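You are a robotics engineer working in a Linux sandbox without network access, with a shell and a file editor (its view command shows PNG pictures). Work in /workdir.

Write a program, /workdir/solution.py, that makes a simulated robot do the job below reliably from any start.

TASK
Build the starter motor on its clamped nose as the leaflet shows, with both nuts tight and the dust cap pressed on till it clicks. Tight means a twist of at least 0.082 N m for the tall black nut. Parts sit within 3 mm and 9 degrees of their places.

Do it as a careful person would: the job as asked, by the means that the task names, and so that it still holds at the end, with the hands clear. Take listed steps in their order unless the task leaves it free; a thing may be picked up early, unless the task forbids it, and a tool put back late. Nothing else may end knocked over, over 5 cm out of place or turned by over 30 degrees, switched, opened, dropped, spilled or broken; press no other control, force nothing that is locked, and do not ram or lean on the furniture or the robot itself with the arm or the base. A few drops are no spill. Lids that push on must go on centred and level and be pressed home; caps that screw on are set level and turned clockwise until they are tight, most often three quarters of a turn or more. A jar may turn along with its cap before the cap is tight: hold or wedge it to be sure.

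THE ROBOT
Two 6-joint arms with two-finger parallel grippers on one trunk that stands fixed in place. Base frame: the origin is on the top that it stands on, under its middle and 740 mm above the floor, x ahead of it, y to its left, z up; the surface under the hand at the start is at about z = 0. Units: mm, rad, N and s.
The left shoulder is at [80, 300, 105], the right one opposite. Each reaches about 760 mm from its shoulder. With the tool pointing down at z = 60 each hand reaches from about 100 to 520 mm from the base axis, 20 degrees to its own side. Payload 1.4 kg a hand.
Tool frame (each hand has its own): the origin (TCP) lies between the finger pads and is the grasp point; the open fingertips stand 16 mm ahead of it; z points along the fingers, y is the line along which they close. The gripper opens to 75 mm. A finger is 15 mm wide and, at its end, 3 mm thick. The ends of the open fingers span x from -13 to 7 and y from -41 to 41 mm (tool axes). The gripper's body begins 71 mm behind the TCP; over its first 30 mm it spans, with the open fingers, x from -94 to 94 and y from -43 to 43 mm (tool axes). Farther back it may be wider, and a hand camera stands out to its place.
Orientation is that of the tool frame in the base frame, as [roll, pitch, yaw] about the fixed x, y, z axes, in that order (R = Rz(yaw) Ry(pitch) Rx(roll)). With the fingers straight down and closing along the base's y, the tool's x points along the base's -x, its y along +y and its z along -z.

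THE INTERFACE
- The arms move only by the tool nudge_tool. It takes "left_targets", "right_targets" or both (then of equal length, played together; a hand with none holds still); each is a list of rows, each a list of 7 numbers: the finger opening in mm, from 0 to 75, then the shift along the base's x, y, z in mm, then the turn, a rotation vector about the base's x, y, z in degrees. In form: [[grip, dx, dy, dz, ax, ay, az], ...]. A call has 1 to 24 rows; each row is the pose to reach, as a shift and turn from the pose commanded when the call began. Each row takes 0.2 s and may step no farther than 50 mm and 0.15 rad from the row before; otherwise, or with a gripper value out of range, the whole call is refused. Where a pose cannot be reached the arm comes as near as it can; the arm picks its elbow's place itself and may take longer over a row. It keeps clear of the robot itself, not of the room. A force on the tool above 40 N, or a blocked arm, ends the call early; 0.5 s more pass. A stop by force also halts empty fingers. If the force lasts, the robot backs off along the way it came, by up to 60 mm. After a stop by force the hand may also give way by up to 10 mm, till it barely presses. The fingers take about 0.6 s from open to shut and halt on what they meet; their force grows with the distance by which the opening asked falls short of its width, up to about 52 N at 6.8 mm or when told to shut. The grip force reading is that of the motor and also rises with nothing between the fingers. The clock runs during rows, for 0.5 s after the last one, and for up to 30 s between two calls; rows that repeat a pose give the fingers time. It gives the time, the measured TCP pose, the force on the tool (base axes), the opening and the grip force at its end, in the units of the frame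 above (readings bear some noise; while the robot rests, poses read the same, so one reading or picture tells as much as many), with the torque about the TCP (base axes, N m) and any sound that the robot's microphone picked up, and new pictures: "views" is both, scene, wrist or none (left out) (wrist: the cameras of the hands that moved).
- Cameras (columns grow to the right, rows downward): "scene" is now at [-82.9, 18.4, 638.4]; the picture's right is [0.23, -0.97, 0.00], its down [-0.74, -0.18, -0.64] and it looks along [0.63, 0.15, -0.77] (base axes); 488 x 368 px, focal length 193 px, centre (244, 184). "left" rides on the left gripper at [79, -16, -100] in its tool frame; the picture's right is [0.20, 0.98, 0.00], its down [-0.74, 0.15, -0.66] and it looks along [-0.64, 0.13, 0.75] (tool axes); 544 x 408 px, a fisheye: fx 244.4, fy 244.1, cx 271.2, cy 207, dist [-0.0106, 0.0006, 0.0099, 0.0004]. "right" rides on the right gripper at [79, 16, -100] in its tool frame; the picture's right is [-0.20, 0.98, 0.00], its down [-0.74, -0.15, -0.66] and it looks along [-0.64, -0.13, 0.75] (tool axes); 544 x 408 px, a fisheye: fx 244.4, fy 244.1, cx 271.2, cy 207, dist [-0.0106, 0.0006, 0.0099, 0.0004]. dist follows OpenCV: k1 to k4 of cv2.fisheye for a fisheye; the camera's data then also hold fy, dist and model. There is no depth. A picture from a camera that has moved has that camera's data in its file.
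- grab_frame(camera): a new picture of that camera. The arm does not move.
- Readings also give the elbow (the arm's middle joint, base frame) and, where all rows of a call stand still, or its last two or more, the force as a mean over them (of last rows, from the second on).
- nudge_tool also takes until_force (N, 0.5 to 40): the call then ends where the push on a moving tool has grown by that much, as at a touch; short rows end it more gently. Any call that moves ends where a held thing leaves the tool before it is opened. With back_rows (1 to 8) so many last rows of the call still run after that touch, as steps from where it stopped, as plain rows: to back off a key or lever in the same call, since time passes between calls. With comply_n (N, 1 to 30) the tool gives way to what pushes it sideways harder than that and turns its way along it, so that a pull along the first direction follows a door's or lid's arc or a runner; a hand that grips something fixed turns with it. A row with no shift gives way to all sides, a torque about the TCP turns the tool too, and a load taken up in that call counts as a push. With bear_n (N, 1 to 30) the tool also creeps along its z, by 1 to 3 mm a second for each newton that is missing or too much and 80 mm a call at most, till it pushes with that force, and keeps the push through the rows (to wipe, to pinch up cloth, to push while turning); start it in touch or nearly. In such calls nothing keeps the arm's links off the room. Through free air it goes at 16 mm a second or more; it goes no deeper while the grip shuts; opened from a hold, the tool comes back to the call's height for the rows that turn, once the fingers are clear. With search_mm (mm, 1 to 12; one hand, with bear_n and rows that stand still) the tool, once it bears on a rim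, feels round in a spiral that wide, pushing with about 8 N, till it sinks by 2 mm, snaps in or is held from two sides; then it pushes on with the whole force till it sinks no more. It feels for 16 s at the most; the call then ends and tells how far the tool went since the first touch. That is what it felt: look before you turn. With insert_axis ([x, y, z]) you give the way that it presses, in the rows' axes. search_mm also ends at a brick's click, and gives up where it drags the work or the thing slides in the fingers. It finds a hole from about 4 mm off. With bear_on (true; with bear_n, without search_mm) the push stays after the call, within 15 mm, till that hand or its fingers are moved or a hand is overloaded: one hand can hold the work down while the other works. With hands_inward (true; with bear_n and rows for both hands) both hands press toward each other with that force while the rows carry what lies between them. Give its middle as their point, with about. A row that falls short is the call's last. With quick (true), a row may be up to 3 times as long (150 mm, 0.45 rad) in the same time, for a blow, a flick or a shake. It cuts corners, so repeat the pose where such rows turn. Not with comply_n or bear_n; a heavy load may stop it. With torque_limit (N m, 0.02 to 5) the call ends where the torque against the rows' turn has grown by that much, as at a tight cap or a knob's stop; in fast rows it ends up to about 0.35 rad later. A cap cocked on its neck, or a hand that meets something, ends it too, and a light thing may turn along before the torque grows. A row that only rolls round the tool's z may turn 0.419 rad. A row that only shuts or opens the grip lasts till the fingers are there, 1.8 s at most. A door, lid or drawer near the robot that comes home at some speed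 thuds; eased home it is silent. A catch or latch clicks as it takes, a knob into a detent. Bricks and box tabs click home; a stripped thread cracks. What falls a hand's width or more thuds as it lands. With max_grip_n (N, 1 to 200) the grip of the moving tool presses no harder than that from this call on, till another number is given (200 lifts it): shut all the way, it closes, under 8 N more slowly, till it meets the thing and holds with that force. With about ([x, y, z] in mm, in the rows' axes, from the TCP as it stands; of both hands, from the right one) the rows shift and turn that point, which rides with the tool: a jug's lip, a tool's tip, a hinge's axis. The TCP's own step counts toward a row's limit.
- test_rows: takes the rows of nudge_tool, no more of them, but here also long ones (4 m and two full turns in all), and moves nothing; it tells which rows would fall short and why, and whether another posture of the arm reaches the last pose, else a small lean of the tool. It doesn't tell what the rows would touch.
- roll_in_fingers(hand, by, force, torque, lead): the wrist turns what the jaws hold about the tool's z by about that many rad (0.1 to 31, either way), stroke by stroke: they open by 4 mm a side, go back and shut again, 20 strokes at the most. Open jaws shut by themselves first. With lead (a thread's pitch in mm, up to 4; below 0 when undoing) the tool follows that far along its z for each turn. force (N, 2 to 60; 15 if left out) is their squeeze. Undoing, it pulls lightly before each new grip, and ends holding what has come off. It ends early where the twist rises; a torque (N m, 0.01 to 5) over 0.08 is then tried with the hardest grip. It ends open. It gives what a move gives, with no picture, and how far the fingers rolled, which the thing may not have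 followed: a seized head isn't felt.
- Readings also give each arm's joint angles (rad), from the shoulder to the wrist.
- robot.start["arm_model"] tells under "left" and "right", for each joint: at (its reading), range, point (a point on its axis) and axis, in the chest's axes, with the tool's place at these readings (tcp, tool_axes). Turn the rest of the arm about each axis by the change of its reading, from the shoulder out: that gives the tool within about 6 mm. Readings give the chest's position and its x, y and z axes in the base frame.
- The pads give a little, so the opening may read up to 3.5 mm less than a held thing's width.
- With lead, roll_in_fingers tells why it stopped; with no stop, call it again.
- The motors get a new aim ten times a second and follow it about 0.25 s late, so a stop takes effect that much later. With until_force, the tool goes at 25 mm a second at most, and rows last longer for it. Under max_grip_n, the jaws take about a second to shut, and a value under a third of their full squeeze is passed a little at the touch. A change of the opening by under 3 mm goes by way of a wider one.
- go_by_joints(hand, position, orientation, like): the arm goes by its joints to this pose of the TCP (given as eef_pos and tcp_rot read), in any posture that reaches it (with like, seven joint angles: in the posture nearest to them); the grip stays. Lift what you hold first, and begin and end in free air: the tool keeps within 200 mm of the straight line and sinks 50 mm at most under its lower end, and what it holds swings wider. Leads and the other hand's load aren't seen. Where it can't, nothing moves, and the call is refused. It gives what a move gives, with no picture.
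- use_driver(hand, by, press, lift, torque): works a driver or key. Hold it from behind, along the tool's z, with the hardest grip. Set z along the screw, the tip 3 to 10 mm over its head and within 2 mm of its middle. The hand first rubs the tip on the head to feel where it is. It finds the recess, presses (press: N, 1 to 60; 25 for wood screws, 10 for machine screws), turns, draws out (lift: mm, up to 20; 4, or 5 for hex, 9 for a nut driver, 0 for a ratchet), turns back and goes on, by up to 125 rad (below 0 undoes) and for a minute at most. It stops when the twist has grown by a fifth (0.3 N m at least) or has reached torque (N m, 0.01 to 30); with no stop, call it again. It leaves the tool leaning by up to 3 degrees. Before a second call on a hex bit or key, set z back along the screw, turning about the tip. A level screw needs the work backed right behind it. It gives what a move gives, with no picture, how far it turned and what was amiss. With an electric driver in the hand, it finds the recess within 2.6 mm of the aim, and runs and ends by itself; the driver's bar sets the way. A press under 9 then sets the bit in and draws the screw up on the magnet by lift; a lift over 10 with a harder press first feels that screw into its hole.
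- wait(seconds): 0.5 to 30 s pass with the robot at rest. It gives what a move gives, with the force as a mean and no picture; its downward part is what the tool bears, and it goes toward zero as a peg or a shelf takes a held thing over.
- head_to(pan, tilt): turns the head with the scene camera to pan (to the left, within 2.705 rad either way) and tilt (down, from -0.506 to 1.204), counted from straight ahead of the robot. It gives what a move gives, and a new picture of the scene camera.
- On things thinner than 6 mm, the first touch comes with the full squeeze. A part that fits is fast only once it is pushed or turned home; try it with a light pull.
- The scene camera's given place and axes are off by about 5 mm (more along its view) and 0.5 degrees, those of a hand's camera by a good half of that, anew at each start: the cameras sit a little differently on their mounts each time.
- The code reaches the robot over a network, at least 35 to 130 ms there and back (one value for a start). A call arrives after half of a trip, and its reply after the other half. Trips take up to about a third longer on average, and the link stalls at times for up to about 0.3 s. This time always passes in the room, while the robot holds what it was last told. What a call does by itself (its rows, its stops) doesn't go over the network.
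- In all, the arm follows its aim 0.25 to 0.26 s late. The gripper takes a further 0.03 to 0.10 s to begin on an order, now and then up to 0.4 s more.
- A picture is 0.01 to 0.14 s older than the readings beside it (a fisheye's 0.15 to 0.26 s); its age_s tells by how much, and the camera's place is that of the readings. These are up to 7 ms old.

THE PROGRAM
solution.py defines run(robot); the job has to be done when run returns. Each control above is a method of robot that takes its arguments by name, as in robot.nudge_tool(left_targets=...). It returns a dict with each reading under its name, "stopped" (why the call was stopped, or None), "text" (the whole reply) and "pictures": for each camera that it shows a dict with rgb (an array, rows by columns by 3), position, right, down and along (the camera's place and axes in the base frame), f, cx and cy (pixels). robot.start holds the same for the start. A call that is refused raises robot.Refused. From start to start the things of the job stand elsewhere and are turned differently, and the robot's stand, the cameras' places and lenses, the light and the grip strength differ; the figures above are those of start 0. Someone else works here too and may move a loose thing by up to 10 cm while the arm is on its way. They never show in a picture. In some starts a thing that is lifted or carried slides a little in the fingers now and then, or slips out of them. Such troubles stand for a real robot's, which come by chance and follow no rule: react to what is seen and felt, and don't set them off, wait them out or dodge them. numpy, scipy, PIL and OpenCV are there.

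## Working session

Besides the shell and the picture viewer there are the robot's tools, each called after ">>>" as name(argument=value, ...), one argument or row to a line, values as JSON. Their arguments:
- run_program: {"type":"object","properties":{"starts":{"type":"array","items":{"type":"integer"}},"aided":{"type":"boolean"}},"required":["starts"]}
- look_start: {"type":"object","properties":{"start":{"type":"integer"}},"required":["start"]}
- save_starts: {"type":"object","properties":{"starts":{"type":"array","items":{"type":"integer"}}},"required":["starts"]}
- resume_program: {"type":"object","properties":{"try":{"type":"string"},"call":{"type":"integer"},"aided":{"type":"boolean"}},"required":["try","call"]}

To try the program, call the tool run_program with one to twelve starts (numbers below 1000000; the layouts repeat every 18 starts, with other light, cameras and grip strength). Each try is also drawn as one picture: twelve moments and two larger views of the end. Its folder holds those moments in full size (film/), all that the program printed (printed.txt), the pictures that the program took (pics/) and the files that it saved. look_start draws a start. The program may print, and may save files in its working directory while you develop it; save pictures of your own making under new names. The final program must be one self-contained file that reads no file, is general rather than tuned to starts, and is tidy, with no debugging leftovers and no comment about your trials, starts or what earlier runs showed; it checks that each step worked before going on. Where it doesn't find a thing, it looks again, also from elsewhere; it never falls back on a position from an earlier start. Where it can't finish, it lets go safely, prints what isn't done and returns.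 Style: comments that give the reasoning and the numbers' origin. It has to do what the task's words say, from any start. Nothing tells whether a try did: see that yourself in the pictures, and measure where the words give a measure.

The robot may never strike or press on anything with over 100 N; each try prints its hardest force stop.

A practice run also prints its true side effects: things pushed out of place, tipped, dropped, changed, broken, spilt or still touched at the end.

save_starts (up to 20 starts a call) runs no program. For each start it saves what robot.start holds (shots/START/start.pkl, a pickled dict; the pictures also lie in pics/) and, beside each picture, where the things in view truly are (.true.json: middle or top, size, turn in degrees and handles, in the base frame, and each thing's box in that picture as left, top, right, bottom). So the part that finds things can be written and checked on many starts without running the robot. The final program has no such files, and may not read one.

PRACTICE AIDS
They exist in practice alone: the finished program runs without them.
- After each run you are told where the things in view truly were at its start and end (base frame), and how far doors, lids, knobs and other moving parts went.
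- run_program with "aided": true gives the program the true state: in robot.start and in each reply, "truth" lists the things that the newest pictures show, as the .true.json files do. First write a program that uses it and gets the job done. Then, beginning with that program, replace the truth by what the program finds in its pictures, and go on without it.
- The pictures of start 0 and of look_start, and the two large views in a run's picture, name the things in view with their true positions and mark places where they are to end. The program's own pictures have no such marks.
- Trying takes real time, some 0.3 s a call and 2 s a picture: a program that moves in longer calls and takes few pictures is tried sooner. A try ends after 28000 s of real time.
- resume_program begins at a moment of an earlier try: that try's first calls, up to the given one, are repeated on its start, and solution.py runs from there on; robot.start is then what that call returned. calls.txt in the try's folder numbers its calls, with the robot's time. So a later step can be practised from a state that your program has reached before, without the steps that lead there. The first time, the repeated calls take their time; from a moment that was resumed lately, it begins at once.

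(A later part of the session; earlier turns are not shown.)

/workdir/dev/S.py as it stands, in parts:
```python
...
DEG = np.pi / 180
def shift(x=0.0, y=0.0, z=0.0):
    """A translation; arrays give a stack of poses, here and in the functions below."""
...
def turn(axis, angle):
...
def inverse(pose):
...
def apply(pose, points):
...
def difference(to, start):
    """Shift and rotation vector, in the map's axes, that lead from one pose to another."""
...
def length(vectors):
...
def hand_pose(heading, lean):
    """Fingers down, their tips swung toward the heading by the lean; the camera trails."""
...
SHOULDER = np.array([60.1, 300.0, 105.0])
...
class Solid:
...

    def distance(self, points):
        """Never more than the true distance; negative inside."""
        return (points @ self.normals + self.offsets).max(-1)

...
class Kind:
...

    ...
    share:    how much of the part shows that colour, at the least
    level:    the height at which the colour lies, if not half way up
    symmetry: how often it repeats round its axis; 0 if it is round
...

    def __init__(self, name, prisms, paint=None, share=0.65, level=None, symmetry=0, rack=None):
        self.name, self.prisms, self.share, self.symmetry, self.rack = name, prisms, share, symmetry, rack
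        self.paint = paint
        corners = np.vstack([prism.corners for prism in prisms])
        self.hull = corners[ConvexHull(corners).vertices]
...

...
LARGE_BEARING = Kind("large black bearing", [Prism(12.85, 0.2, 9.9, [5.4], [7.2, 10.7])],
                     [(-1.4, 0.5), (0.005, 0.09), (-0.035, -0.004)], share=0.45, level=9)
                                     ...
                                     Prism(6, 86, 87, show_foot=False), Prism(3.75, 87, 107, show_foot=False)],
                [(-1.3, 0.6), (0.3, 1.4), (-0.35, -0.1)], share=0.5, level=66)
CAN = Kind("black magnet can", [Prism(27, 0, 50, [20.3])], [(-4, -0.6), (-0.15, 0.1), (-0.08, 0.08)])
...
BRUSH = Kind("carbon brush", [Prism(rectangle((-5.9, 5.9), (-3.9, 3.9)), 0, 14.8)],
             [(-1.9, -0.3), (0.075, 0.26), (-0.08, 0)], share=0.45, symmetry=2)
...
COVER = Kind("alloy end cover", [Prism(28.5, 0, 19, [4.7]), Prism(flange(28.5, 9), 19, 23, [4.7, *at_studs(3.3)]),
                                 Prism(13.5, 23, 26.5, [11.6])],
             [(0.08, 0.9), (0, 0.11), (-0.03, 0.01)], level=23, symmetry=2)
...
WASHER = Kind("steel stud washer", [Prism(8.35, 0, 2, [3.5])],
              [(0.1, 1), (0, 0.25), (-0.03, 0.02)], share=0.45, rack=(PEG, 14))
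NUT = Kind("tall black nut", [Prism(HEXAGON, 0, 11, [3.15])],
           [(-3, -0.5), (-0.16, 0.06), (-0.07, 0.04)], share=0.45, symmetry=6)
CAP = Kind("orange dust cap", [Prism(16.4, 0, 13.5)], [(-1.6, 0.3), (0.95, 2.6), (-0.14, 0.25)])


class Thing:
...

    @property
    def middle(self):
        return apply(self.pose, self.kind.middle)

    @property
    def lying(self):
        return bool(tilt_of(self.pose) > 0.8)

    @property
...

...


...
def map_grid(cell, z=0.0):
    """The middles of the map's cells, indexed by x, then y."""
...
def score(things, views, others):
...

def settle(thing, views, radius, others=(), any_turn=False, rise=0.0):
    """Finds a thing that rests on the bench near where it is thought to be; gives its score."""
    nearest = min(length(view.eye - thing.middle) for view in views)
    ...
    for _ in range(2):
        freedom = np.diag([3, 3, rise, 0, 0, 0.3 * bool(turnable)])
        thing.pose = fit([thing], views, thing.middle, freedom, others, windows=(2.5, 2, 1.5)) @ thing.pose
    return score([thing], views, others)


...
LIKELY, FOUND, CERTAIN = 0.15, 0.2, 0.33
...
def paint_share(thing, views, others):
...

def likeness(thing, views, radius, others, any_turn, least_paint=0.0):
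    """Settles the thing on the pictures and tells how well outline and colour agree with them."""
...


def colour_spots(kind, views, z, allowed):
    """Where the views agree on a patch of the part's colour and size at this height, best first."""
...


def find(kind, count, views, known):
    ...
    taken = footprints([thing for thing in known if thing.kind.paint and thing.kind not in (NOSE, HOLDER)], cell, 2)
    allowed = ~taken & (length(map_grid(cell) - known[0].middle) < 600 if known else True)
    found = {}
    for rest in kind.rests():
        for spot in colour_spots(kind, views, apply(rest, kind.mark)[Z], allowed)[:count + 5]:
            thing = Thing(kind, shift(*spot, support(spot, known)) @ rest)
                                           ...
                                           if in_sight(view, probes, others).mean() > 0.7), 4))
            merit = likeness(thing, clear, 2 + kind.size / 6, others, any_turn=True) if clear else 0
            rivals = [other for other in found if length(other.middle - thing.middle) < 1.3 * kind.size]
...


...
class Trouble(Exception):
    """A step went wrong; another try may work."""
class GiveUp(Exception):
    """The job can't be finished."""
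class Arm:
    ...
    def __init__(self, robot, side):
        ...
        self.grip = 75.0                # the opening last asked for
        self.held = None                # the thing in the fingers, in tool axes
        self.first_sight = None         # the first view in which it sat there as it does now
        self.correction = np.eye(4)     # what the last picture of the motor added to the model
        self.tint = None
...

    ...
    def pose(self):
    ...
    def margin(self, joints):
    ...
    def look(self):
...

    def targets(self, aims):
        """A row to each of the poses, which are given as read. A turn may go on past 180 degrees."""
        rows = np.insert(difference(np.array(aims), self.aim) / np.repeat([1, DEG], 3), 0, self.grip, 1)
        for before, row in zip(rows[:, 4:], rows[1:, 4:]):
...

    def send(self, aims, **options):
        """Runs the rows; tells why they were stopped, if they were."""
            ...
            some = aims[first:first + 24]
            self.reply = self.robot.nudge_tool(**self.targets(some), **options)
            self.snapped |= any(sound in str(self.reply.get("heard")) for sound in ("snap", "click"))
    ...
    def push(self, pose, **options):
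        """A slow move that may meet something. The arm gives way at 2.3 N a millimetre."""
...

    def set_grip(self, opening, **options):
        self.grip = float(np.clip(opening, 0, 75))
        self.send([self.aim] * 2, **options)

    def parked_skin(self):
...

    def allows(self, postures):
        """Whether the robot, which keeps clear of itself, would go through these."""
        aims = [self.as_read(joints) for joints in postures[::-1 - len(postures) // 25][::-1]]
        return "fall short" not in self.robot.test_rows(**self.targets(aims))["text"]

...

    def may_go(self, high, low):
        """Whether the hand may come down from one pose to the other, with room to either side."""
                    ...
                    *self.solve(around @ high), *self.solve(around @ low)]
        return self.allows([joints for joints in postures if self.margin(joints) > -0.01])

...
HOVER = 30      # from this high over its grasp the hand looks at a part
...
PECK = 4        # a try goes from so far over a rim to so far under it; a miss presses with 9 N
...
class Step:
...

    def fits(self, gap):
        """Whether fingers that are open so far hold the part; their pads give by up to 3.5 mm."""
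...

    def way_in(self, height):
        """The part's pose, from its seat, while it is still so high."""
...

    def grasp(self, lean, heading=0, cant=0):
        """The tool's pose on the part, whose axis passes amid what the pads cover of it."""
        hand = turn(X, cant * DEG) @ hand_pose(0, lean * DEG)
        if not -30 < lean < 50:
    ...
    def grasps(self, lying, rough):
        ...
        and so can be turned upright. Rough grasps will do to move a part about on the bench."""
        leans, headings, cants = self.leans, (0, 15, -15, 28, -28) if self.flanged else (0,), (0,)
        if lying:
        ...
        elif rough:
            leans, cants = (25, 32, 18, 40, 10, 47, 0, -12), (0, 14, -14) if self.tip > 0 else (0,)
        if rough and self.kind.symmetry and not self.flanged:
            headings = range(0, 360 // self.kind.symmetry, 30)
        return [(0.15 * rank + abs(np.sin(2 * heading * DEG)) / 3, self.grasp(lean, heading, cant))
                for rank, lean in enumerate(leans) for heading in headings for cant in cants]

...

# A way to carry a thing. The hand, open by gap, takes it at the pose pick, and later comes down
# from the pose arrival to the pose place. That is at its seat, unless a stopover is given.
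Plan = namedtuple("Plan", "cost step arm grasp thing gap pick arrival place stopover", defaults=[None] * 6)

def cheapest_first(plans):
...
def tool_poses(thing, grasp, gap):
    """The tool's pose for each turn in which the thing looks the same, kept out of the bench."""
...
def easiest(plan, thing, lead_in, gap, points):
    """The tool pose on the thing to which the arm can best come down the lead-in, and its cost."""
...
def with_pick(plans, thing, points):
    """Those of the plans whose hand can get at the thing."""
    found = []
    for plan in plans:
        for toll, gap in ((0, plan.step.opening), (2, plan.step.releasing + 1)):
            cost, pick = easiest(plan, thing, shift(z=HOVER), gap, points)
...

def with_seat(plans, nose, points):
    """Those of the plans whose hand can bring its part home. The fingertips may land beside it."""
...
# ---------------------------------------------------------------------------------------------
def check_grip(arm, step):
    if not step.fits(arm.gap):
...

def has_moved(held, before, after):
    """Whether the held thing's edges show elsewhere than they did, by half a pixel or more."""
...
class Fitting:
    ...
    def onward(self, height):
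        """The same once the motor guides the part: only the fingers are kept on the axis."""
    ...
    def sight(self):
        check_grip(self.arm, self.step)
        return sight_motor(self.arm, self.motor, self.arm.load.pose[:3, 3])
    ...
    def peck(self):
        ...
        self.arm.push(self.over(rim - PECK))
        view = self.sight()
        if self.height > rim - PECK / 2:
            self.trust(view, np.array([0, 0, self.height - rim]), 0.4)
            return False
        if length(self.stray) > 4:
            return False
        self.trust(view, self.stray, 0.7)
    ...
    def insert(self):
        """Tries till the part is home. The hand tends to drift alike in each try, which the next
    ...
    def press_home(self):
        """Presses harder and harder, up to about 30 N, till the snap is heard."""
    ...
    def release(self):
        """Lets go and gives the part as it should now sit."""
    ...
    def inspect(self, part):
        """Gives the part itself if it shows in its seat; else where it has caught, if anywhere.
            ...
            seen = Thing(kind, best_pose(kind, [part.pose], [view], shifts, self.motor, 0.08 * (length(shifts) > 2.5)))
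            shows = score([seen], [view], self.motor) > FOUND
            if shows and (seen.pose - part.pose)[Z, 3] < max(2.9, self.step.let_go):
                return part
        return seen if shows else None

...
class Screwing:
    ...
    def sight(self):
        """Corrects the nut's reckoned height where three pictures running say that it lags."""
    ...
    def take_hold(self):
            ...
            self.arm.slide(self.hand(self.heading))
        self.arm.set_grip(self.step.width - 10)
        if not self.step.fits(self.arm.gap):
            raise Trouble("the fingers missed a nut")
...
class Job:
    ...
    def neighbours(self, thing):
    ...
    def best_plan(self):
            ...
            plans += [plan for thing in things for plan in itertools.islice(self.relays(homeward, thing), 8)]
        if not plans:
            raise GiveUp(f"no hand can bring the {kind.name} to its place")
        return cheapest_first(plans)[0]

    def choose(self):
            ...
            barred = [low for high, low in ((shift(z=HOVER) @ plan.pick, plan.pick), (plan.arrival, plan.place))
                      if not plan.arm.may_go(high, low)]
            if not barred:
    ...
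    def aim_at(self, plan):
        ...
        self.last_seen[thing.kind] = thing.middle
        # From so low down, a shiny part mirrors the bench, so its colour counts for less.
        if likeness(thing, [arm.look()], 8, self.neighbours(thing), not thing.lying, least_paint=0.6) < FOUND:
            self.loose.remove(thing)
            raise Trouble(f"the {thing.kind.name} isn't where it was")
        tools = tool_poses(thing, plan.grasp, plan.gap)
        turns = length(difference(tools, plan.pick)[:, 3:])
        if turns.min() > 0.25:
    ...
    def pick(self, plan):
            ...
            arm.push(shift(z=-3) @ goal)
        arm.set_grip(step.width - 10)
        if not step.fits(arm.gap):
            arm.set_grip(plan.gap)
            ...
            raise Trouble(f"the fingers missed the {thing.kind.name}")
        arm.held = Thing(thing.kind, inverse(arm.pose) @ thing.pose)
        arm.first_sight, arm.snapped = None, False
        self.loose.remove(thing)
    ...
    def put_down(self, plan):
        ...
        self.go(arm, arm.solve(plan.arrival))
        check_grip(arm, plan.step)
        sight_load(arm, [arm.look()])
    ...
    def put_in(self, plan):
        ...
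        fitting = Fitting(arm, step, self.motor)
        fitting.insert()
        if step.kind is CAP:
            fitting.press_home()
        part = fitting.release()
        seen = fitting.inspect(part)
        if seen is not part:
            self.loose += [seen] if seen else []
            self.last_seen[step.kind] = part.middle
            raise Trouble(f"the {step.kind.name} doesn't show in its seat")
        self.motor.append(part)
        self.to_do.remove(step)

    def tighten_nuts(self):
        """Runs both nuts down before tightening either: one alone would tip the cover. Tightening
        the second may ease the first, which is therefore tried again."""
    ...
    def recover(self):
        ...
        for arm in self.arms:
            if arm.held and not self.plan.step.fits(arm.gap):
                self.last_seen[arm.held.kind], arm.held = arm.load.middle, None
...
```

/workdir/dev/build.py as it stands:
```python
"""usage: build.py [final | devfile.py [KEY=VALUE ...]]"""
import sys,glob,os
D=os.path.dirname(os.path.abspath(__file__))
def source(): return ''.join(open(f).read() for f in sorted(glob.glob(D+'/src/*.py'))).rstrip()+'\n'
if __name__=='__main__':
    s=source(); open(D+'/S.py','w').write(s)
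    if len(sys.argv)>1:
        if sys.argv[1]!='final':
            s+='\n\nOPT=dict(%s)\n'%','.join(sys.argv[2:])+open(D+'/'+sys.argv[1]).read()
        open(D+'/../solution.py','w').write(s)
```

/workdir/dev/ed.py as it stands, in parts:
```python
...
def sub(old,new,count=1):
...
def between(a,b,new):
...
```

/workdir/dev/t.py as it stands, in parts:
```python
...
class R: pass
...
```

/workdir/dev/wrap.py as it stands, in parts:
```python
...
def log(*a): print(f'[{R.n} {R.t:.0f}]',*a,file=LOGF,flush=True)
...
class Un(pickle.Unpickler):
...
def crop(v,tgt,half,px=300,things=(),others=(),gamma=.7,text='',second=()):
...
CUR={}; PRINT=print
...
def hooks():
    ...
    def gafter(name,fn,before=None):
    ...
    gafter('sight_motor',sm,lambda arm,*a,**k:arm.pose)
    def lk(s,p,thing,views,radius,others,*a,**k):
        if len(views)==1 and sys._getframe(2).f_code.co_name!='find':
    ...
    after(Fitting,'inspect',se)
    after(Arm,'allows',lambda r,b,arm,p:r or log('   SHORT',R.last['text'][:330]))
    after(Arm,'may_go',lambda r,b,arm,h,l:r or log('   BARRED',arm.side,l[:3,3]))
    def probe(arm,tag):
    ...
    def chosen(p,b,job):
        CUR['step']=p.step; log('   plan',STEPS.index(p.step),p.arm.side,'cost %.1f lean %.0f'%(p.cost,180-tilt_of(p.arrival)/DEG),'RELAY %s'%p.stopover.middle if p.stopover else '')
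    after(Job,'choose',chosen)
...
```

```bash
cd /workdir/dev && export OMP_NUM_THREADS=1 && cat > e1.py <<'E'
from ed import *
# parts
sub('''    level:    the height''','''    clarity:  how clear its outline is; polished round sides mirror the bench and fade into it
    level:    the height''')
sub('''share=0.65, level=None, symmetry=0, rack=None):
        self.name, self.prisms, self.share, self.symmetry, self.rack = name, prisms, share, symmetry, rack
        self.paint = paint
''','''share=0.65, clarity=1.0, level=None, symmetry=0, rack=None):
        self.name, self.prisms, self.symmetry, self.rack = name, prisms, symmetry, rack
        self.paint, self.share, self.clarity = paint, share, clarity
''')
sub("share=0.5, level=66)","share=0.4, clarity=0.7, level=66)")
sub("[(0.1, 1), (0, 0.25), (-0.03, 0.02)], share=0.45","[(-0.1, 1), (0.04, 0.25), (-0.03, 0.02)], share=0.45")
sub('''(-0.14, 0.25)])
''','''(-0.14, 0.25)])
BARE_METAL = (LARGE_BEARING, COVER, WASHER)
''')
between("def likeness(","def colour_spots",'''def likeness(thing, views, others):
    """Settles the thing on the pictures and tells how well outline and colour agree with them."""
    kind = thing.kind
    settle(thing, views, 2 + kind.size / 6, others, any_turn=True)
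    return score([thing], views, others) / kind.clarity * min(1, paint_share(thing, views, others) / kind.share) ** 2


def shows(thing, view, others):
    """Whether a close view bears the thing out. From so low down, bare metal has no colour of its own."""
    kind = thing.kind
    return score([thing], [view], others) > FOUND * kind.clarity and (
        kind in BARE_METAL or paint_share(thing, [view], others) > kind.share / 4)


''')
sub("likeness(thing, clear, 2 + kind.size / 6, others, any_turn=True)","likeness(thing, clear, others)")
sub("[:count + 5]","[:count + 11]")
sub('''    allowed = ~taken & (''','''    mounts = (abs(abs(map_grid(cell)[..., :2]) - SHOULDER[:2]) < (60, 110)).all(2)      # with their bolts
    allowed = ~taken & ~mounts & (''')
sub("def settle(thing, views, radius, others=(), any_turn=False, rise=0.0):\n    \"\"\"Finds a thing that rests on the bench near where it is thought to be; gives its score.\"\"\"",
    "def settle(thing, views, radius, others, any_turn):\n    \"\"\"Moves a thing that rests on the bench to where, nearby, it fits the views best.\"\"\"")
sub("np.diag([3, 3, rise, 0, 0,","np.diag([3, 3, 0, 0, 0,")
sub('''windows=(2.5, 2, 1.5)) @ thing.pose
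    return score([thing], views, others)
''','''windows=(2.5, 2, 1.5)) @ thing.pose
''')
sub('''            shows = score([seen], [view], self.motor) > FOUND
            if shows and (seen''','''            there = shows(seen, view, self.motor)
            if there and (seen''')
sub("return seen if shows else None","return seen if there else None")
# grip
between("    def fits(self, gap):","    def way_in","")
sub('''        self.held = None                # the thing in the fingers, in tool axes
''','''        self.held = None                # the thing in the fingers, in tool axes
        self.width = 0.0                # how wide it is between them
''')
sub('''    @property
    def read_pose(self):''','''    @property
    def gripping(self):
        """Whether the fingers are on what they closed on; their pads give by up to 3.5 mm."""
        return -4.5 < self.gap - self.width < 2

    @property
    def read_pose(self):''')
sub('''    def set_grip(self, opening, **options):
        self.grip = float(np.clip(opening, 0, 75))
        self.send([self.aim] * 2, **options)
''','''    def set_grip(self, opening):
        self.grip = float(np.clip(opening, 0, 75))
        self.send([self.aim] * 2)

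    def close_on(self, width):
        self.width = width
        self.set_grip(width - 10)

    def check_grip(self):
        if not self.gripping:
            raise Trouble(f"the {self.held.kind.name} has left the fingers")
''')
between("def check_grip(arm, step):","def has_moved","")
sub("check_grip(self.arm, self.step)","self.arm.check_grip()")
sub("check_grip(arm, step)","arm.check_grip()")
sub("check_grip(arm, plan.step)","arm.check_grip()")
sub('''        self.arm.set_grip(self.step.width - 10)
        if not self.step.fits(self.arm.gap):''','''        self.arm.close_on(self.step.width)
        if not self.arm.gripping:''')
sub('''        arm.set_grip(step.width - 10)
        if not step.fits(arm.gap):''','''        arm.close_on(np.ptp(BRUSH.hull @ plan.grasp[:3, Y]) if thing.kind is BRUSH else step.width)
        if not arm.gripping:''')
sub("if arm.held and not self.plan.step.fits(arm.gap):","if arm.held and not arm.gripping:")
sub('''        if rough and self.kind.symmetry and not self.flanged:
            headings = range(0, 360 // self.kind.symmetry, 30)
''','''        if rough and self.kind is BRUSH:
            headings = (0, 90)
''')
sub("leans, cants = (25, 32, 18, 40, 10, 47, 0, -12), (0, 14, -14) if self.tip > 0 else (0,)","leans = (25, 32, 18, 40, 10, 47, 0, -12, -24)")
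sub("leans, headings, cants = self.leans, (0, 15, -15, 28, -28) if self.flanged else (0,), (0,)","leans, headings = self.leans, (0, 15, -15, 28, -28) if self.flanged else (0,)")
sub('''self.grasp(lean, heading, cant))
                for rank, lean in enumerate(leans) for heading in headings for cant in cants]''','''self.grasp(lean, heading))
                for rank, lean in enumerate(leans) for heading in headings]''')
sub("def grasp(self, lean, heading=0, cant=0):","def grasp(self, lean, heading=0):")
sub("hand = turn(X, cant * DEG) @ hand_pose(0, lean * DEG)","hand = hand_pose(0, lean * DEG)")
# skew
sub('''takes it at the pose pick, and later comes down
# from the pose arrival to the pose place. That is at its seat, unless a stopover is given.
Plan = namedtuple("Plan", "cost step arm grasp thing gap pick arrival place stopover", defaults=[None] * 6)''','''takes it at the pose pick; in closing, the jaws turn
# it by skew. Later it comes down from the pose arrival to the pose place. That is at the thing's
# seat, unless a stopover is given.
Plan = namedtuple("Plan", "cost step arm grasp thing gap skew pick arrival place stopover", defaults=[None] * 7)''')
between('''    found = []
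    for plan in plans:
        for toll, gap in''',"def with_seat",'''    skews = (0, 0.4, -0.4) if thing.kind in (BRUSH, NUT) and not thing.lying else (0,)
    found = []
    for plan, skew in itertools.product(plans, skews):
        for toll, gap in ((0, plan.step.opening), (2, plan.step.releasing + 1)):
            cost, pick = easiest(plan, thing.turned(skew), shift(z=HOVER), gap, points)
            if cost < np.inf:
                cost += plan.cost + toll + 2 * abs(skew)
                found.append(plan._replace(cost=cost, thing=thing, gap=gap, skew=skew, pick=pick))
                break
    return cheapest_first(found)


''')
sub("(2, plan.step.releasing + 1)","(2, plan.step.opening - 7)")
sub('''    def distance(self, points):
        points = apply(inverse(self.pose), points)''','''    def turned(self, angle):
        return Thing(self.kind, self.pose @ turn(Z, angle))

    def distance(self, points):
        points = apply(inverse(self.pose), points)''')
between("        # From so low down, a shiny part","            self.loose.remove(thing)\n            raise",'''        view, others = arm.look(), self.neighbours(thing)
        settle(thing, [view], 8, others, any_turn=not thing.lying)
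        if not shows(thing, view, others):
''')
sub("tools = tool_poses(thing, plan.grasp, plan.gap)\n        turns","tools = tool_poses(thing.turned(plan.skew), plan.grasp, plan.gap)\n        turns")
sub("inverse(arm.pose) @ thing.pose)\n        arm.first_sight","inverse(arm.pose) @ thing.turned(plan.skew).pose)\n        arm.first_sight")
# test_rows with the planned opening
sub("def targets(self, aims):","def targets(self, aims, grip):"); sub("3), 0, self.grip, 1)","3), 0, grip, 1)"); sub("self.targets(some)","self.targets(some, self.grip)")
sub("def allows(self, postures):","def allows(self, postures, grip=0):"); sub("self.targets(aims))[","self.targets(aims, max(grip, self.grip)))[")
sub("def may_go(self, high, low):","def may_go(self, high, low, grip):"); sub("if self.margin(joints) > -0.01])","if self.margin(joints) > -0.01], grip)"); sub("plan.arm.may_go(high, low)","plan.arm.may_go(high, low, plan.gap)")
sub("lambda r,b,arm,p:r or log('   SHORT',R.last['text'][:330])","lambda r,b,arm,p,*a:r or 'body' in R.last['text'] or log('   SHORT',R.last['text'].split('(')[1][:100])"); sub("lambda r,b,arm,h,l:","lambda r,b,arm,h,l,g:")
# peck
sub('''        view = self.sight()
        if self.height > rim - PECK / 2:
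''','''        view = self.sight()
        if -PECK / 2 < self.height - rim < 0 and length(self.stray) < 2.5:     # the arm may just lag
            self.arm.push(self.onward(rim - PECK - 1.5))
            view = self.sight()
        if self.height > rim - PECK / 2:
''')
between("        fitting.insert()\n","        self.motor.append(part)",'''        try:
            fitting.insert()
        except Trouble:
            if arm.gripping:        # if not, it may have slipped out into its seat
                raise
        if step.kind is CAP and arm.gripping:
            fitting.press_home()
        part = fitting.release()
        seen = fitting.inspect(part)
        if seen is not part or step.kind is CAP and not arm.snapped:
            self.loose += [seen] if seen else []
            self.last_seen[step.kind] = part.middle
            raise Trouble(f"the {step.kind.name} isn't home")
''')
sub('''        if not plans:
            raise GiveUp(f"no hand can bring the {kind.name} to its place")
''','''        if not plans:       # they may be mere look-alikes, or have been moved since
            self.loose = [thing for thing in self.loose if thing.kind is not kind]
            raise Trouble(f"no hand can bring the {kind.name} to its place")
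''')
between("    def lk(s,p","    def fd(",'''    def lk(r,b,thing,view,others):
        if sys._getframe(2).f_code.co_name=='aim_at':
            d=difference(thing.pose,CUR['was']); log('   like',thing.middle,d[:3],'%.0f L%.0f s%.0f p%.0f'%(d[5]/DEG,100*score([thing],[view],others),100*score([thing],[view],others),100*paint_share(thing,[view],others))); cv2.imwrite(f'dbg/{R.n:04d}.png',crop(view,thing.middle,thing.kind.size+12,300,[thing],text=f'{R.n}'))
    gafter('shows',lk); gafter('settle',lambda *a,**k:None,lambda t,*a,**k:CUR.update(was=t.pose.copy()))
''')
sub("""'RELAY %s'%p.stopover.middle if p.stopover else '')""","""'RELAY %s'%p.stopover.middle if p.stopover else '','skew'*bool(p.skew))""")
E
python e1.py; python build.py wrap.py views=1; python -m pyflakes S.py 2>/dev/null | head; (python t.py 0 1 2 3 4 5 > ../tmp/o1.txt 2>&1 & python t.py 6 7 8 9 10 11 > ../tmp/o2.txt 2>&1; wait); cat ../tmp/o1.txt ../tmp/o2.txt | sed 's/\[\[120, 120\], \[120, 120\]\]//'; python l.py 033_start27 105 156 | grep -v line_up | cut -c1-100;  python l.py 033_start24 405 510 | grep -E "peck|load|plan|sink|SEAT|Fz[0-9][0-9]" | cut -c1-100
```

```text
Traceback (most recent call last):
  File "/workdir/dev/t.py", line 1, in <module>
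    from dv import *
  File "/workdir/dev/dv.py", line 1, in <module>
    from surv import *
  File "/workdir/dev/surv.py", line 4, in <module>
    np.set_printoptions(suppress=True,linewidth=200,precision=2)
    ^^
NameError: name 'np' is not defined
6 26 bru:l2.6/40R bru:l3.1/40R 
7 27 bru:r2.5/25R bru:l5.2/12R bea:XX[] [[120, 110], [120, 120]]
8 17 bru:l3.3/25R [[120, -10], [120, -10]]
9 17 arm:XX[] pla:l3.1/24R bru:r3.1/40R 
10 14 bru:r2.4/25R 
11 11 bru:l2.2/32 
107 peck m.3/48 [-.5 .0 2.2]
109 sink m.2/48 [-.2 .1 1.9]
112 g m.4/46
112 SEAT ok s40
[112 149] STEP 1 green starter gasket cpu 42
116 plan 1 right cost .4 lean 25
120 like [150.5 158.1 12] [-.8 -.3 .0] -0 L51 s51 p98
125 load [1.4 -.5 -.0] [-.4 .5 -.1] s69
134 peck m.7/46 [.4 -.7 94.5]
141 peck m1.3/46 [-.3 1.4 94.5]
152 peck m.5/46 [-2.1 .1 88.2]
153 r 14 d [-.6 2.1 -59.6] 1 {'until_force': 9} g45.9 Fz-2 stopped in row 6 (right hand): the held t
154 PRINT Trying again: the green starter gasket has left the fingers
[154 198] STEP 1 green starter gasket cpu 47
406 load [2.6 .1 -1.9] [-.1 -.0 .1] s47
415 peck m.8/43 [-.8 .0 37.8]
418 sink m.8/41 [-.7 -.1 .9]
421 SEAT ok s37
425 plan 8 right cost .9 lean 18
433 load [1.6 .6 .4] [-.0 -.0 -1.4] s48
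438 load [3.6 .1 -1] [.0 -.3 -.1] s4 [2.9 .7 6.9]
444 peck m.5/40 [1.7 -.2 4.8]
449 load [-.0 .0 -.0] [.0 .0 .0] s7 [.4 -1.9 8.2]
455 peck m1/39 [.8 -1 7.1]
460 load [-.0 -.0 -.0] [-.0 .0 -.0] s6 [-.8 .1 13.6]
461 r 3 d [-.4 -.1 -1.5] 0 g6.7 Fz10
465 r 4 d [.3 .3 -9.4] 0 g6.7 Fz20
466 peck m1.3/43 [1.6 .2 12.8] rot[-2.3 -.1 -.0]
470 load [-3 .5 -1.2] [.1 -.1 .0] s12 [.6 .5 10.7] rot[-1.3 -.2 .1]
475 r 4 d [.2 -.5 -7.7] 0 g6.7 Fz13
476 peck m1/39 [2.2 .5 9.1] rot[-1.4 -.1 .1]
481 load [-3.9 .1 -3] [.1 9.1 .3] s15 [-4.9 .4 6.8] rot[9.3 -.1 .1]
485 peck m1.2/42 [1.1 .3 3.6]
487 sink m.5/42 [.6 .4 -.9]
492 SEAT ok s18
494 plan 6 right cost 1.9 lean 25
503 load [1.8 .0 .4] [-.1 -.1 -2] s48
509 load [.0 .1 -.0] [.0 -.0 -.0] s13 [-1 -.3 9.4]Traceback (most recent call last):
  File "/workdir/dev/e1.py", line 169, in <module>
    between("    def lk(s,p","    def fd(",'''    def lk(r,b,thing,view,others):
    ~~~~~~~^^^^^^^^^^^^^^^^^^^^^^^^^^^^^^^^^^^^^^^^^^^^^^^^^^^^^^^^^^^^^^^^^^^^^
            if sys._getframe(2).f_code.co_name=='aim_at':
            ^^^^^^^^^^^^^^^^^^^^^^^^^^^^^^^^^^^^^^^^^^^^^
                d=difference(thing.pose,CUR['was']); log('   like',thing.middle,d[:3],'%.0f L%.0f s%.0f p%.0f'%(d[5]/DEG,100*score([thing],[view],others),100*score([thing],[view],others),100*paint_share(thing,[view],others))); cv2.imwrite(f'dbg/{R.n:04d}.png',crop(view,thing.middle,thing.kind.size+12,300,[thing],text=f'{R.n}'))
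                ^^^^^^^^^^^^^^^^^^^^^^^^^^^^^^^^^^^^^^^^^^^^^^^^^^^^^^^^^^^^^^^^^^^^^^^^^^^^^^^^^^^^^^^^^^^^^^^^^^^^^^^^^^^^^^^^^^^^^^^^^^^^^^^^^^^^^^^^^^^^^^^^^^^^^^^^^^^^^^^^^^^^^^^^^^^^^^^^^^^^^^^^^^^^^^^^^^^^^^^^^^^^^^^^^^^^^^^^^^^^^^^^^^^^^^^^^^^^^^^^^^^^^^^^^^^^^^^^^^^^^^^^^^^^^^^^^^^^^^^^^^^^^^^^^^^^^^^^^^^^^^^^^^^^^^^^^
        gafter('shows',lk); gafter('settle',lambda *a,**k:None,lambda t,*a,**k:CUR.update(was=t.pose.copy()))
        ^^^^^^^^^^^^^^^^^^^^^^^^^^^^^^^^^^^^^^^^^^^^^^^^^^^^^^^^^^^^^^^^^^^^^^^^^^^^^^^^^^^^^^^^^^^^^^^^^^^^^
    ''')
    ^^^^
  File "/workdir/dev/ed.py", line 7, in between
    hits=[f for f in glob.glob('/workdir/dev/src/*.py') if a in open(f).read()]; assert len(hits)==1,(hits,a); s=open(hits[0]).read(); assert s.count(a)==1,a
                                                                                        ^^^^^^^^^^^^
AssertionError: ([], '    def lk(s,p')
```

```bash
cd /workdir/dev; ls; cat ed.py; cat wrap.py; tail -50 e1.py
```

```text
S.py
ba.py
base.py
build.py
dv.py
e1.py
ed.py
errmodel.py
exp1.py
exp2.py
exp3.py
gt.py
l.py
lk.py
m.py
offs.py
old_views_with_mosaic.py
p.py
pick_survey.py
pk.py
refine_poses.py
shp.py
src
surv.py
t.py
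t2.py
t3.py
t4.py
t5.py
t6.py
t_find.py
t_load.py
t_seat.py
util.py
wrap.py
x.py
x1.py
x2.py
x3.py
x_lib.py
z.py
import glob
def sub(old,new,count=1):
    hits=[f for f in glob.glob('/workdir/dev/src/*.py')+['/workdir/dev/wrap.py'] if glob.glob(f) and old in open(f).read()]
    assert len(hits)==1,(hits,old); s=open(hits[0]).read(); assert count==0 or s.count(old)==count,(s.count(old),old)
    open(hits[0],'w').write(s.replace(old,new))
def between(a,b,new):
    hits=[f for f in glob.glob('/workdir/dev/src/*.py') if a in open(f).read()]; assert len(hits)==1,(hits,a); s=open(hits[0]).read(); assert s.count(a)==1,a
    i=s.index(a); j=s.index(b,i+len(a)) if b else len(s); open(hits[0],'w').write(s[:i]+new+s[j:])
# ---- dev wrapper: logging, overlays, state pickles ----
import pickle,time,os,io,traceback,sys
np.set_printoptions(suppress=True,linewidth=200,precision=1,floatmode='fixed')
KINDS={v.name:v for v in list(globals().values()) if isinstance(v,Kind)}
class Proxy:
    def __init__(s,r): s.r=r; s.start=r.start; s.Refused=r.Refused; s.n=0; s.t=0; s.truth=None
    def __getattr__(s,k):
        f=getattr(s.r,k)
        def g(**kw):
            s.n+=1; s.last=o=f(**kw); s.t=o.get('t',s.t); s.truth=o.get('truth',s.truth); return o
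        return g
def log(*a): print(f'[{R.n} {R.t:.0f}]',*a,file=LOGF,flush=True)
class Pk(pickle.Pickler):
    def persistent_id(s,o):
        if o is R: return 'robot'
        if isinstance(o,Kind): return 'K'+o.name
        if isinstance(o,Step) and o in STEPS: return 'S%d'%STEPS.index(o)
        if isinstance(o,type) and globals().get(o.__name__) is o and o.__module__==__name__: return 'C'+o.__name__
class Un(pickle.Unpickler):
    def persistent_load(s,i): return R if i=='robot' else KINDS[i[1:]] if i[0]=='K' else STEPS[int(i[1:])] if i[0]=='S' else globals()[i[1:]]
def save(name,o):
    with open(name,'wb') as f: Pk(f).dump(o)
def crop(v,tgt,half,px=300,things=(),others=(),gamma=.7,text='',second=()):
    d=np.asarray(tgt,float)-v.eye; D=length(d); z=d/D; x=unit(np.cross(z,[0,0,1.])); y=np.cross(z,x)
    a=(np.arange(px)-(px-1)/2)*2*half/px
    o=sample(v.rgb,v.project(np.asarray(tgt)+a[None,:,None]*x+a[:,None,None]*y),cv2.INTER_CUBIC)
    o=np.ascontiguousarray((255*(o[...,::-1]/255.)**gamma).astype(np.uint8))
    for A,B,c in((things,[*others,*second],(0,255,0)),(second,[*others,*things],(255,0,255))):
      if A:
        Q=visible_edges(v,A,B)[0]-v.eye
        for q in np.stack([Q@x,Q@y],-1)/(Q@z)[...,None]*D*px/2/half+(px-1)/2: cv2.circle(o,tuple((q*8).astype(int).tolist()),5,c,-1,cv2.LINE_8,3)
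    cv2.putText(o,text,(2,12),0,.42,(0,255,255),1)
    return o
def after(cls,name,fn,before=None):
    f=getattr(cls,name,None)
    if f is None: return
    def g(*a,**k):
        b=before(*a,**k) if before else None
        r=f(*a,**k)
        try: fn(r,b,*a,**k)
        except Exception: log(traceback.format_exc())
        return r
    setattr(cls,name,g)
def v6(T): d=difference(T,np.eye(4)); d[3:]/=DEG; return d
CUR={}; PRINT=print
def off(job,arm):
    st=CUR.get('step')
    if not arm.held or st is None: return ''
    seat=job.seat(st) if hasattr(job,'seat') else job.motor[0].pose@st.seat
    L=arm.load.pose; H=turn(Z,yaw_of(arm.pose)+np.pi)[:3,:3]; p=2*np.pi/(st.kind.symmetry or 1e9); d=(L[:3,3]-seat[:3,3])@H
    if length(d[:2])>30: return ''
    return str(d)+(' rot%s'%r if abs(r:=np.r_[(L[:3,2]@H)[:2],(yaw_of(inverse(seat)@L)+p/2)%p-p/2]/DEG).max()>1 else '')
def snap(job,arm,view,tgt,half):
    L=[Thing(arm.held.kind,view.tool@arm.held.pose)] if arm.held else []
    cv2.imwrite(f'dbg/{R.n:04d}.png',crop(view,tgt,half,300,L,(),text=f'{R.n}',second=job.motor if length(tgt[:2]-job.motor[0].middle[:2])<80 else ()))
    save(f'dbg/{R.n:04d}.pkl',dict(rgb=view.rgb,side=arm.side,pose=view.pose,read=view.read,lens=view.lens,gap=view.gap,model=arm.model,tint=arm.tint,held=arm.held,motor=job.motor,step=CUR.get('step')))
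def hooks():
    def snd(r,b,arm,steps,**k):
        if CUR.get('step') is None: return
        extra=[f'{x}:{arm.reply[x]}' for x in arm.reply if x not in ('t','text','pictures','stopped','truth','stops so far') and not x.startswith(('left_','right_','chest','head')) and 'allow a turn' not in x]
        e=difference(steps[-1],b); log(' ',arm.side[0],len(steps),'d',e[:3],'%.0f'%(length(e[3:])/DEG),k or '','g%.1f'%arm.gap,'Fz%.0f'%arm.reading('wrist_force')[2],'TOUCH'+r[14:17] if r and 'changed by' in r else r or '',*extra)
    after(Arm,'send',snd,lambda arm,*a,**k:arm.aim)
    class G: pass
    def gafter(name,fn,before=None):
        setattr(G,name,globals()[name]); after(G,name,fn,before); globals()[name]=getattr(G,name)
    def sl(r,b,arm,views,*a,**k):
        view=views[-1]; L=Thing(arm.held.kind,view.tool@arm.held.pose); H=turn(Z,yaw_of(arm.pose)+np.pi)[:3,:3]; d=difference(L.pose,view.tool@b)
        if length(d[:3])>.4 or length(d[3:])>.015 or arm.first_sight in views: log('     load',d[:3]@H,d[3:]@H/DEG,'s%.0f'%(100*score([L],views,())),off(JOB,arm))
        snap(JOB,arm,view,L.middle,L.kind.size+12)
    gafter('sight_load',sl,lambda arm,*a,**k:arm.held.pose.copy())
    def sm(view,b,arm,motor,focus,*a,**k):
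        CUR['view']=view
        if isinstance(sys._getframe(2).f_locals.get('self'),Screwing): return
        d=difference(view.tool,b); L=[Thing(arm.held.kind,view.tool@arm.held.pose)] if arm.held else []
        log('    ',sys._getframe(3).f_code.co_name,'m%.1f/%.0f'%(length(d[:3]),100*score(motor,[view],L)),off(JOB,arm))
        snap(JOB,arm,view,*((L[0].middle,L[0].kind.size+12) if L else (np.array(focus),40)))
    gafter('sight_motor',sm,lambda arm,*a,**k:arm.pose)
    def lk(s,p,thing,views,radius,others,*a,**k):
        if len(views)==1 and sys._getframe(2).f_code.co_name!='find':
            d=difference(thing.pose,p); log('   like',thing.middle,d[:3],'%.0f L%.0f s%.0f p%.0f'%(d[5]/DEG,100*s,100*score([thing],views,others),100*paint_share(thing,views,others))); cv2.imwrite(f'dbg/{R.n:04d}.png',crop(views[0],thing.middle,thing.kind.size+12,300,[thing],text=f'{R.n}'))
    gafter('likeness',lk,lambda t,*a,**k:t.pose.copy())
    def fd(r,b,kind,count,views,known):
        if len(r)<count or CUR.get('step'): log('   find',kind.name,len(views),[(t.middle,t.lying) for t in r])
        if OPT.get('views') and kind is NOSE or CUR.get('step') and len(views)<10: save(f'views{R.n}.pkl',[{k:getattr(v,k) for k in ('rgb','pose','read','lens','gap','model')} for v in views])
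    gafter('find',fd)
    def se(r,b,f,part):
        v=CUR['view']; log('   SEAT','ok' if r is part else r and (r.pose-part.pose)[:3,3],'s%.0f'%(100*score([part],[v],f.motor)))
    after(Fitting,'inspect',se)
    after(Arm,'allows',lambda r,b,arm,p,*a:r or 'body' in R.last['text'] or log('   SHORT',R.last['text'].split('(')[1][:100]))
    after(Arm,'may_go',lambda r,b,arm,h,l,g:r or log('   BARRED',arm.side,l[:3,3]))
    def probe(arm,tag):
        p=JOB.plan
        if OPT.get('probe') and p and not arm.held and p.thing in JOB.loose:
            t=Thing(p.thing.kind,p.thing.pose); s=settle(t,[arm.look()],4); H=turn(Z,yaw_of(arm.pose)+np.pi)[:3,:3]
            log('   probe',tag,((t.pose-p.thing.pose)[:3,3]@H)[:2],'s%.0f'%(100*s),'hand',(arm.pose-p.thing.pose)[:3,3]@H,'tip %.1f'%finger_height(arm.pose,arm.gap))
    after(Arm,'set_grip',lambda r,b,arm,o:probe(arm,'shut'),lambda arm,o:probe(arm,'open'))
    after(Screwing,'tighten',lambda r,b,s:log('   TIGHT',s.arm.side,'%.2f h %.2f seen %s fr'%(r,s.height,np.array(s.sightings[-3:])),100*s.friction(np.linspace(s.first,s.last,3))))
    after(Screwing,'run_down',lambda r,b,s:log('   DOWN',s.arm.side,'%.0f'%(2*s.swing/DEG),np.array(s.sightings[::3])))
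    after(Screwing,'steady_twist',lambda r,b,s:log('   twist %.2f'%r,s.arm.gap))
    globals()['print']=lambda *a,**k:PRINT(*a,**k) if k else (log('PRINT',*a),PRINT(R.n,a[0][-70:]))
    def start_step(job,*a):
        i=17-len(job.to_do); save(f'state{R.n}.pkl',(R.n,job)); log('STEP',i,job.to_do[0].kind.name,'cpu %.0f'%time.process_time())
        if i>=OPT.get('stop',99): raise SystemExit
    after(Job,'advance',lambda *a:None,start_step)
    def chosen(p,b,job):
        CUR['step']=p.step; log('   plan',STEPS.index(p.step),p.arm.side,'cost %.1f lean %.0f'%(p.cost,180-tilt_of(p.arrival)/DEG),'RELAY %s'%p.stopover.middle if p.stopover else '')
    after(Job,'choose',chosen)
run_final=run
def run(robot):
    global R,LOGF,JOB
    R=Proxy(robot); LOGF=open('log.txt','w'); os.makedirs('dbg',exist_ok=True); hooks()
    init=Job.__init__
    def init2(s,r):
        global JOB
        JOB=s; init(s,r)
    Job.__init__=init2
    try:
        if 'resume' in OPT:
            folder,i=OPT['resume']; R.n,JOB=Un(open(f'/workdir/runs/{folder}/state{i}.pkl','rb')).load()
            if 'exp' in OPT: exec(open('/workdir/dev/'+OPT['exp']).read(),globals())
            else:
                JOB.build(); [JOB.park(a) for a in JOB.arms]
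        else: run_final(R)
    except SystemExit: pass
    except Exception: log(traceback.format_exc(-2)); print(traceback.format_exc()[-150:])
    log('END cpu %.0f'%time.process_time())
        return Thing(self.kind, self.pose @ turn(Z, angle))

    def distance(self, points):
        points = apply(inverse(self.pose), points)''')
between("        # From so low down, a shiny part","            self.loose.remove(thing)\n            raise",'''        view, others = arm.look(), self.neighbours(thing)
        settle(thing, [view], 8, others, any_turn=not thing.lying)
        if not shows(thing, view, others):
''')
sub("tools = tool_poses(thing, plan.grasp, plan.gap)\n        turns","tools = tool_poses(thing.turned(plan.skew), plan.grasp, plan.gap)\n        turns")
sub("inverse(arm.pose) @ thing.pose)\n        arm.first_sight","inverse(arm.pose) @ thing.turned(plan.skew).pose)\n        arm.first_sight")
# test_rows with the planned opening
sub("def targets(self, aims):","def targets(self, aims, grip):"); sub("3), 0, self.grip, 1)","3), 0, grip, 1)"); sub("self.targets(some)","self.targets(some, self.grip)")
sub("def allows(self, postures):","def allows(self, postures, grip=0):"); sub("self.targets(aims))[","self.targets(aims, max(grip, self.grip)))[")
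sub("def may_go(self, high, low):","def may_go(self, high, low, grip):"); sub("if self.margin(joints) > -0.01])","if self.margin(joints) > -0.01], grip)"); sub("plan.arm.may_go(high, low)","plan.arm.may_go(high, low, plan.gap)")
sub("lambda r,b,arm,p:r or log('   SHORT',R.last['text'][:330])","lambda r,b,arm,p,*a:r or 'body' in R.last['text'] or log('   SHORT',R.last['text'].split('(')[1][:100])"); sub("lambda r,b,arm,h,l:","lambda r,b,arm,h,l,g:")
# peck
sub('''        view = self.sight()
        if self.height > rim - PECK / 2:
''','''        view = self.sight()
        if -PECK / 2 < self.height - rim < 0 and length(self.stray) < 2.5:     # the arm may just lag
            self.arm.push(self.onward(rim - PECK - 1.5))
            view = self.sight()
        if self.height > rim - PECK / 2:
''')
between("        fitting.insert()\n","        self.motor.append(part)",'''        try:
            fitting.insert()
        except Trouble:
            if arm.gripping:        # if not, it may have slipped out into its seat
                raise
        if step.kind is CAP and arm.gripping:
            fitting.press_home()
        part = fitting.release()
        seen = fitting.inspect(part)
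        if seen is not part or step.kind is CAP and not arm.snapped:
            self.loose += [seen] if seen else []
            self.last_seen[step.kind] = part.middle
            raise Trouble(f"the {step.kind.name} isn't home")
''')
sub('''        if not plans:
            raise GiveUp(f"no hand can bring the {kind.name} to its place")
''','''        if not plans:       # they may be mere look-alikes, or have been moved since
            self.loose = [thing for thing in self.loose if thing.kind is not kind]
            raise Trouble(f"no hand can bring the {kind.name} to its place")
''')
between("    def lk(s,p","    def fd(",'''    def lk(r,b,thing,view,others):
        if sys._getframe(2).f_code.co_name=='aim_at':
            d=difference(thing.pose,CUR['was']); log('   like',thing.middle,d[:3],'%.0f L%.0f s%.0f p%.0f'%(d[5]/DEG,100*score([thing],[view],others),100*score([thing],[view],others),100*paint_share(thing,[view],others))); cv2.imwrite(f'dbg/{R.n:04d}.png',crop(view,thing.middle,thing.kind.size+12,300,[thing],text=f'{R.n}'))
    gafter('shows',lk); gafter('settle',lambda *a,**k:None,lambda t,*a,**k:CUR.update(was=t.pose.copy()))
''')
sub("""'RELAY %s'%p.stopover.middle if p.stopover else '')""","""'RELAY %s'%p.stopover.middle if p.stopover else '','skew'*bool(p.skew))""")
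```

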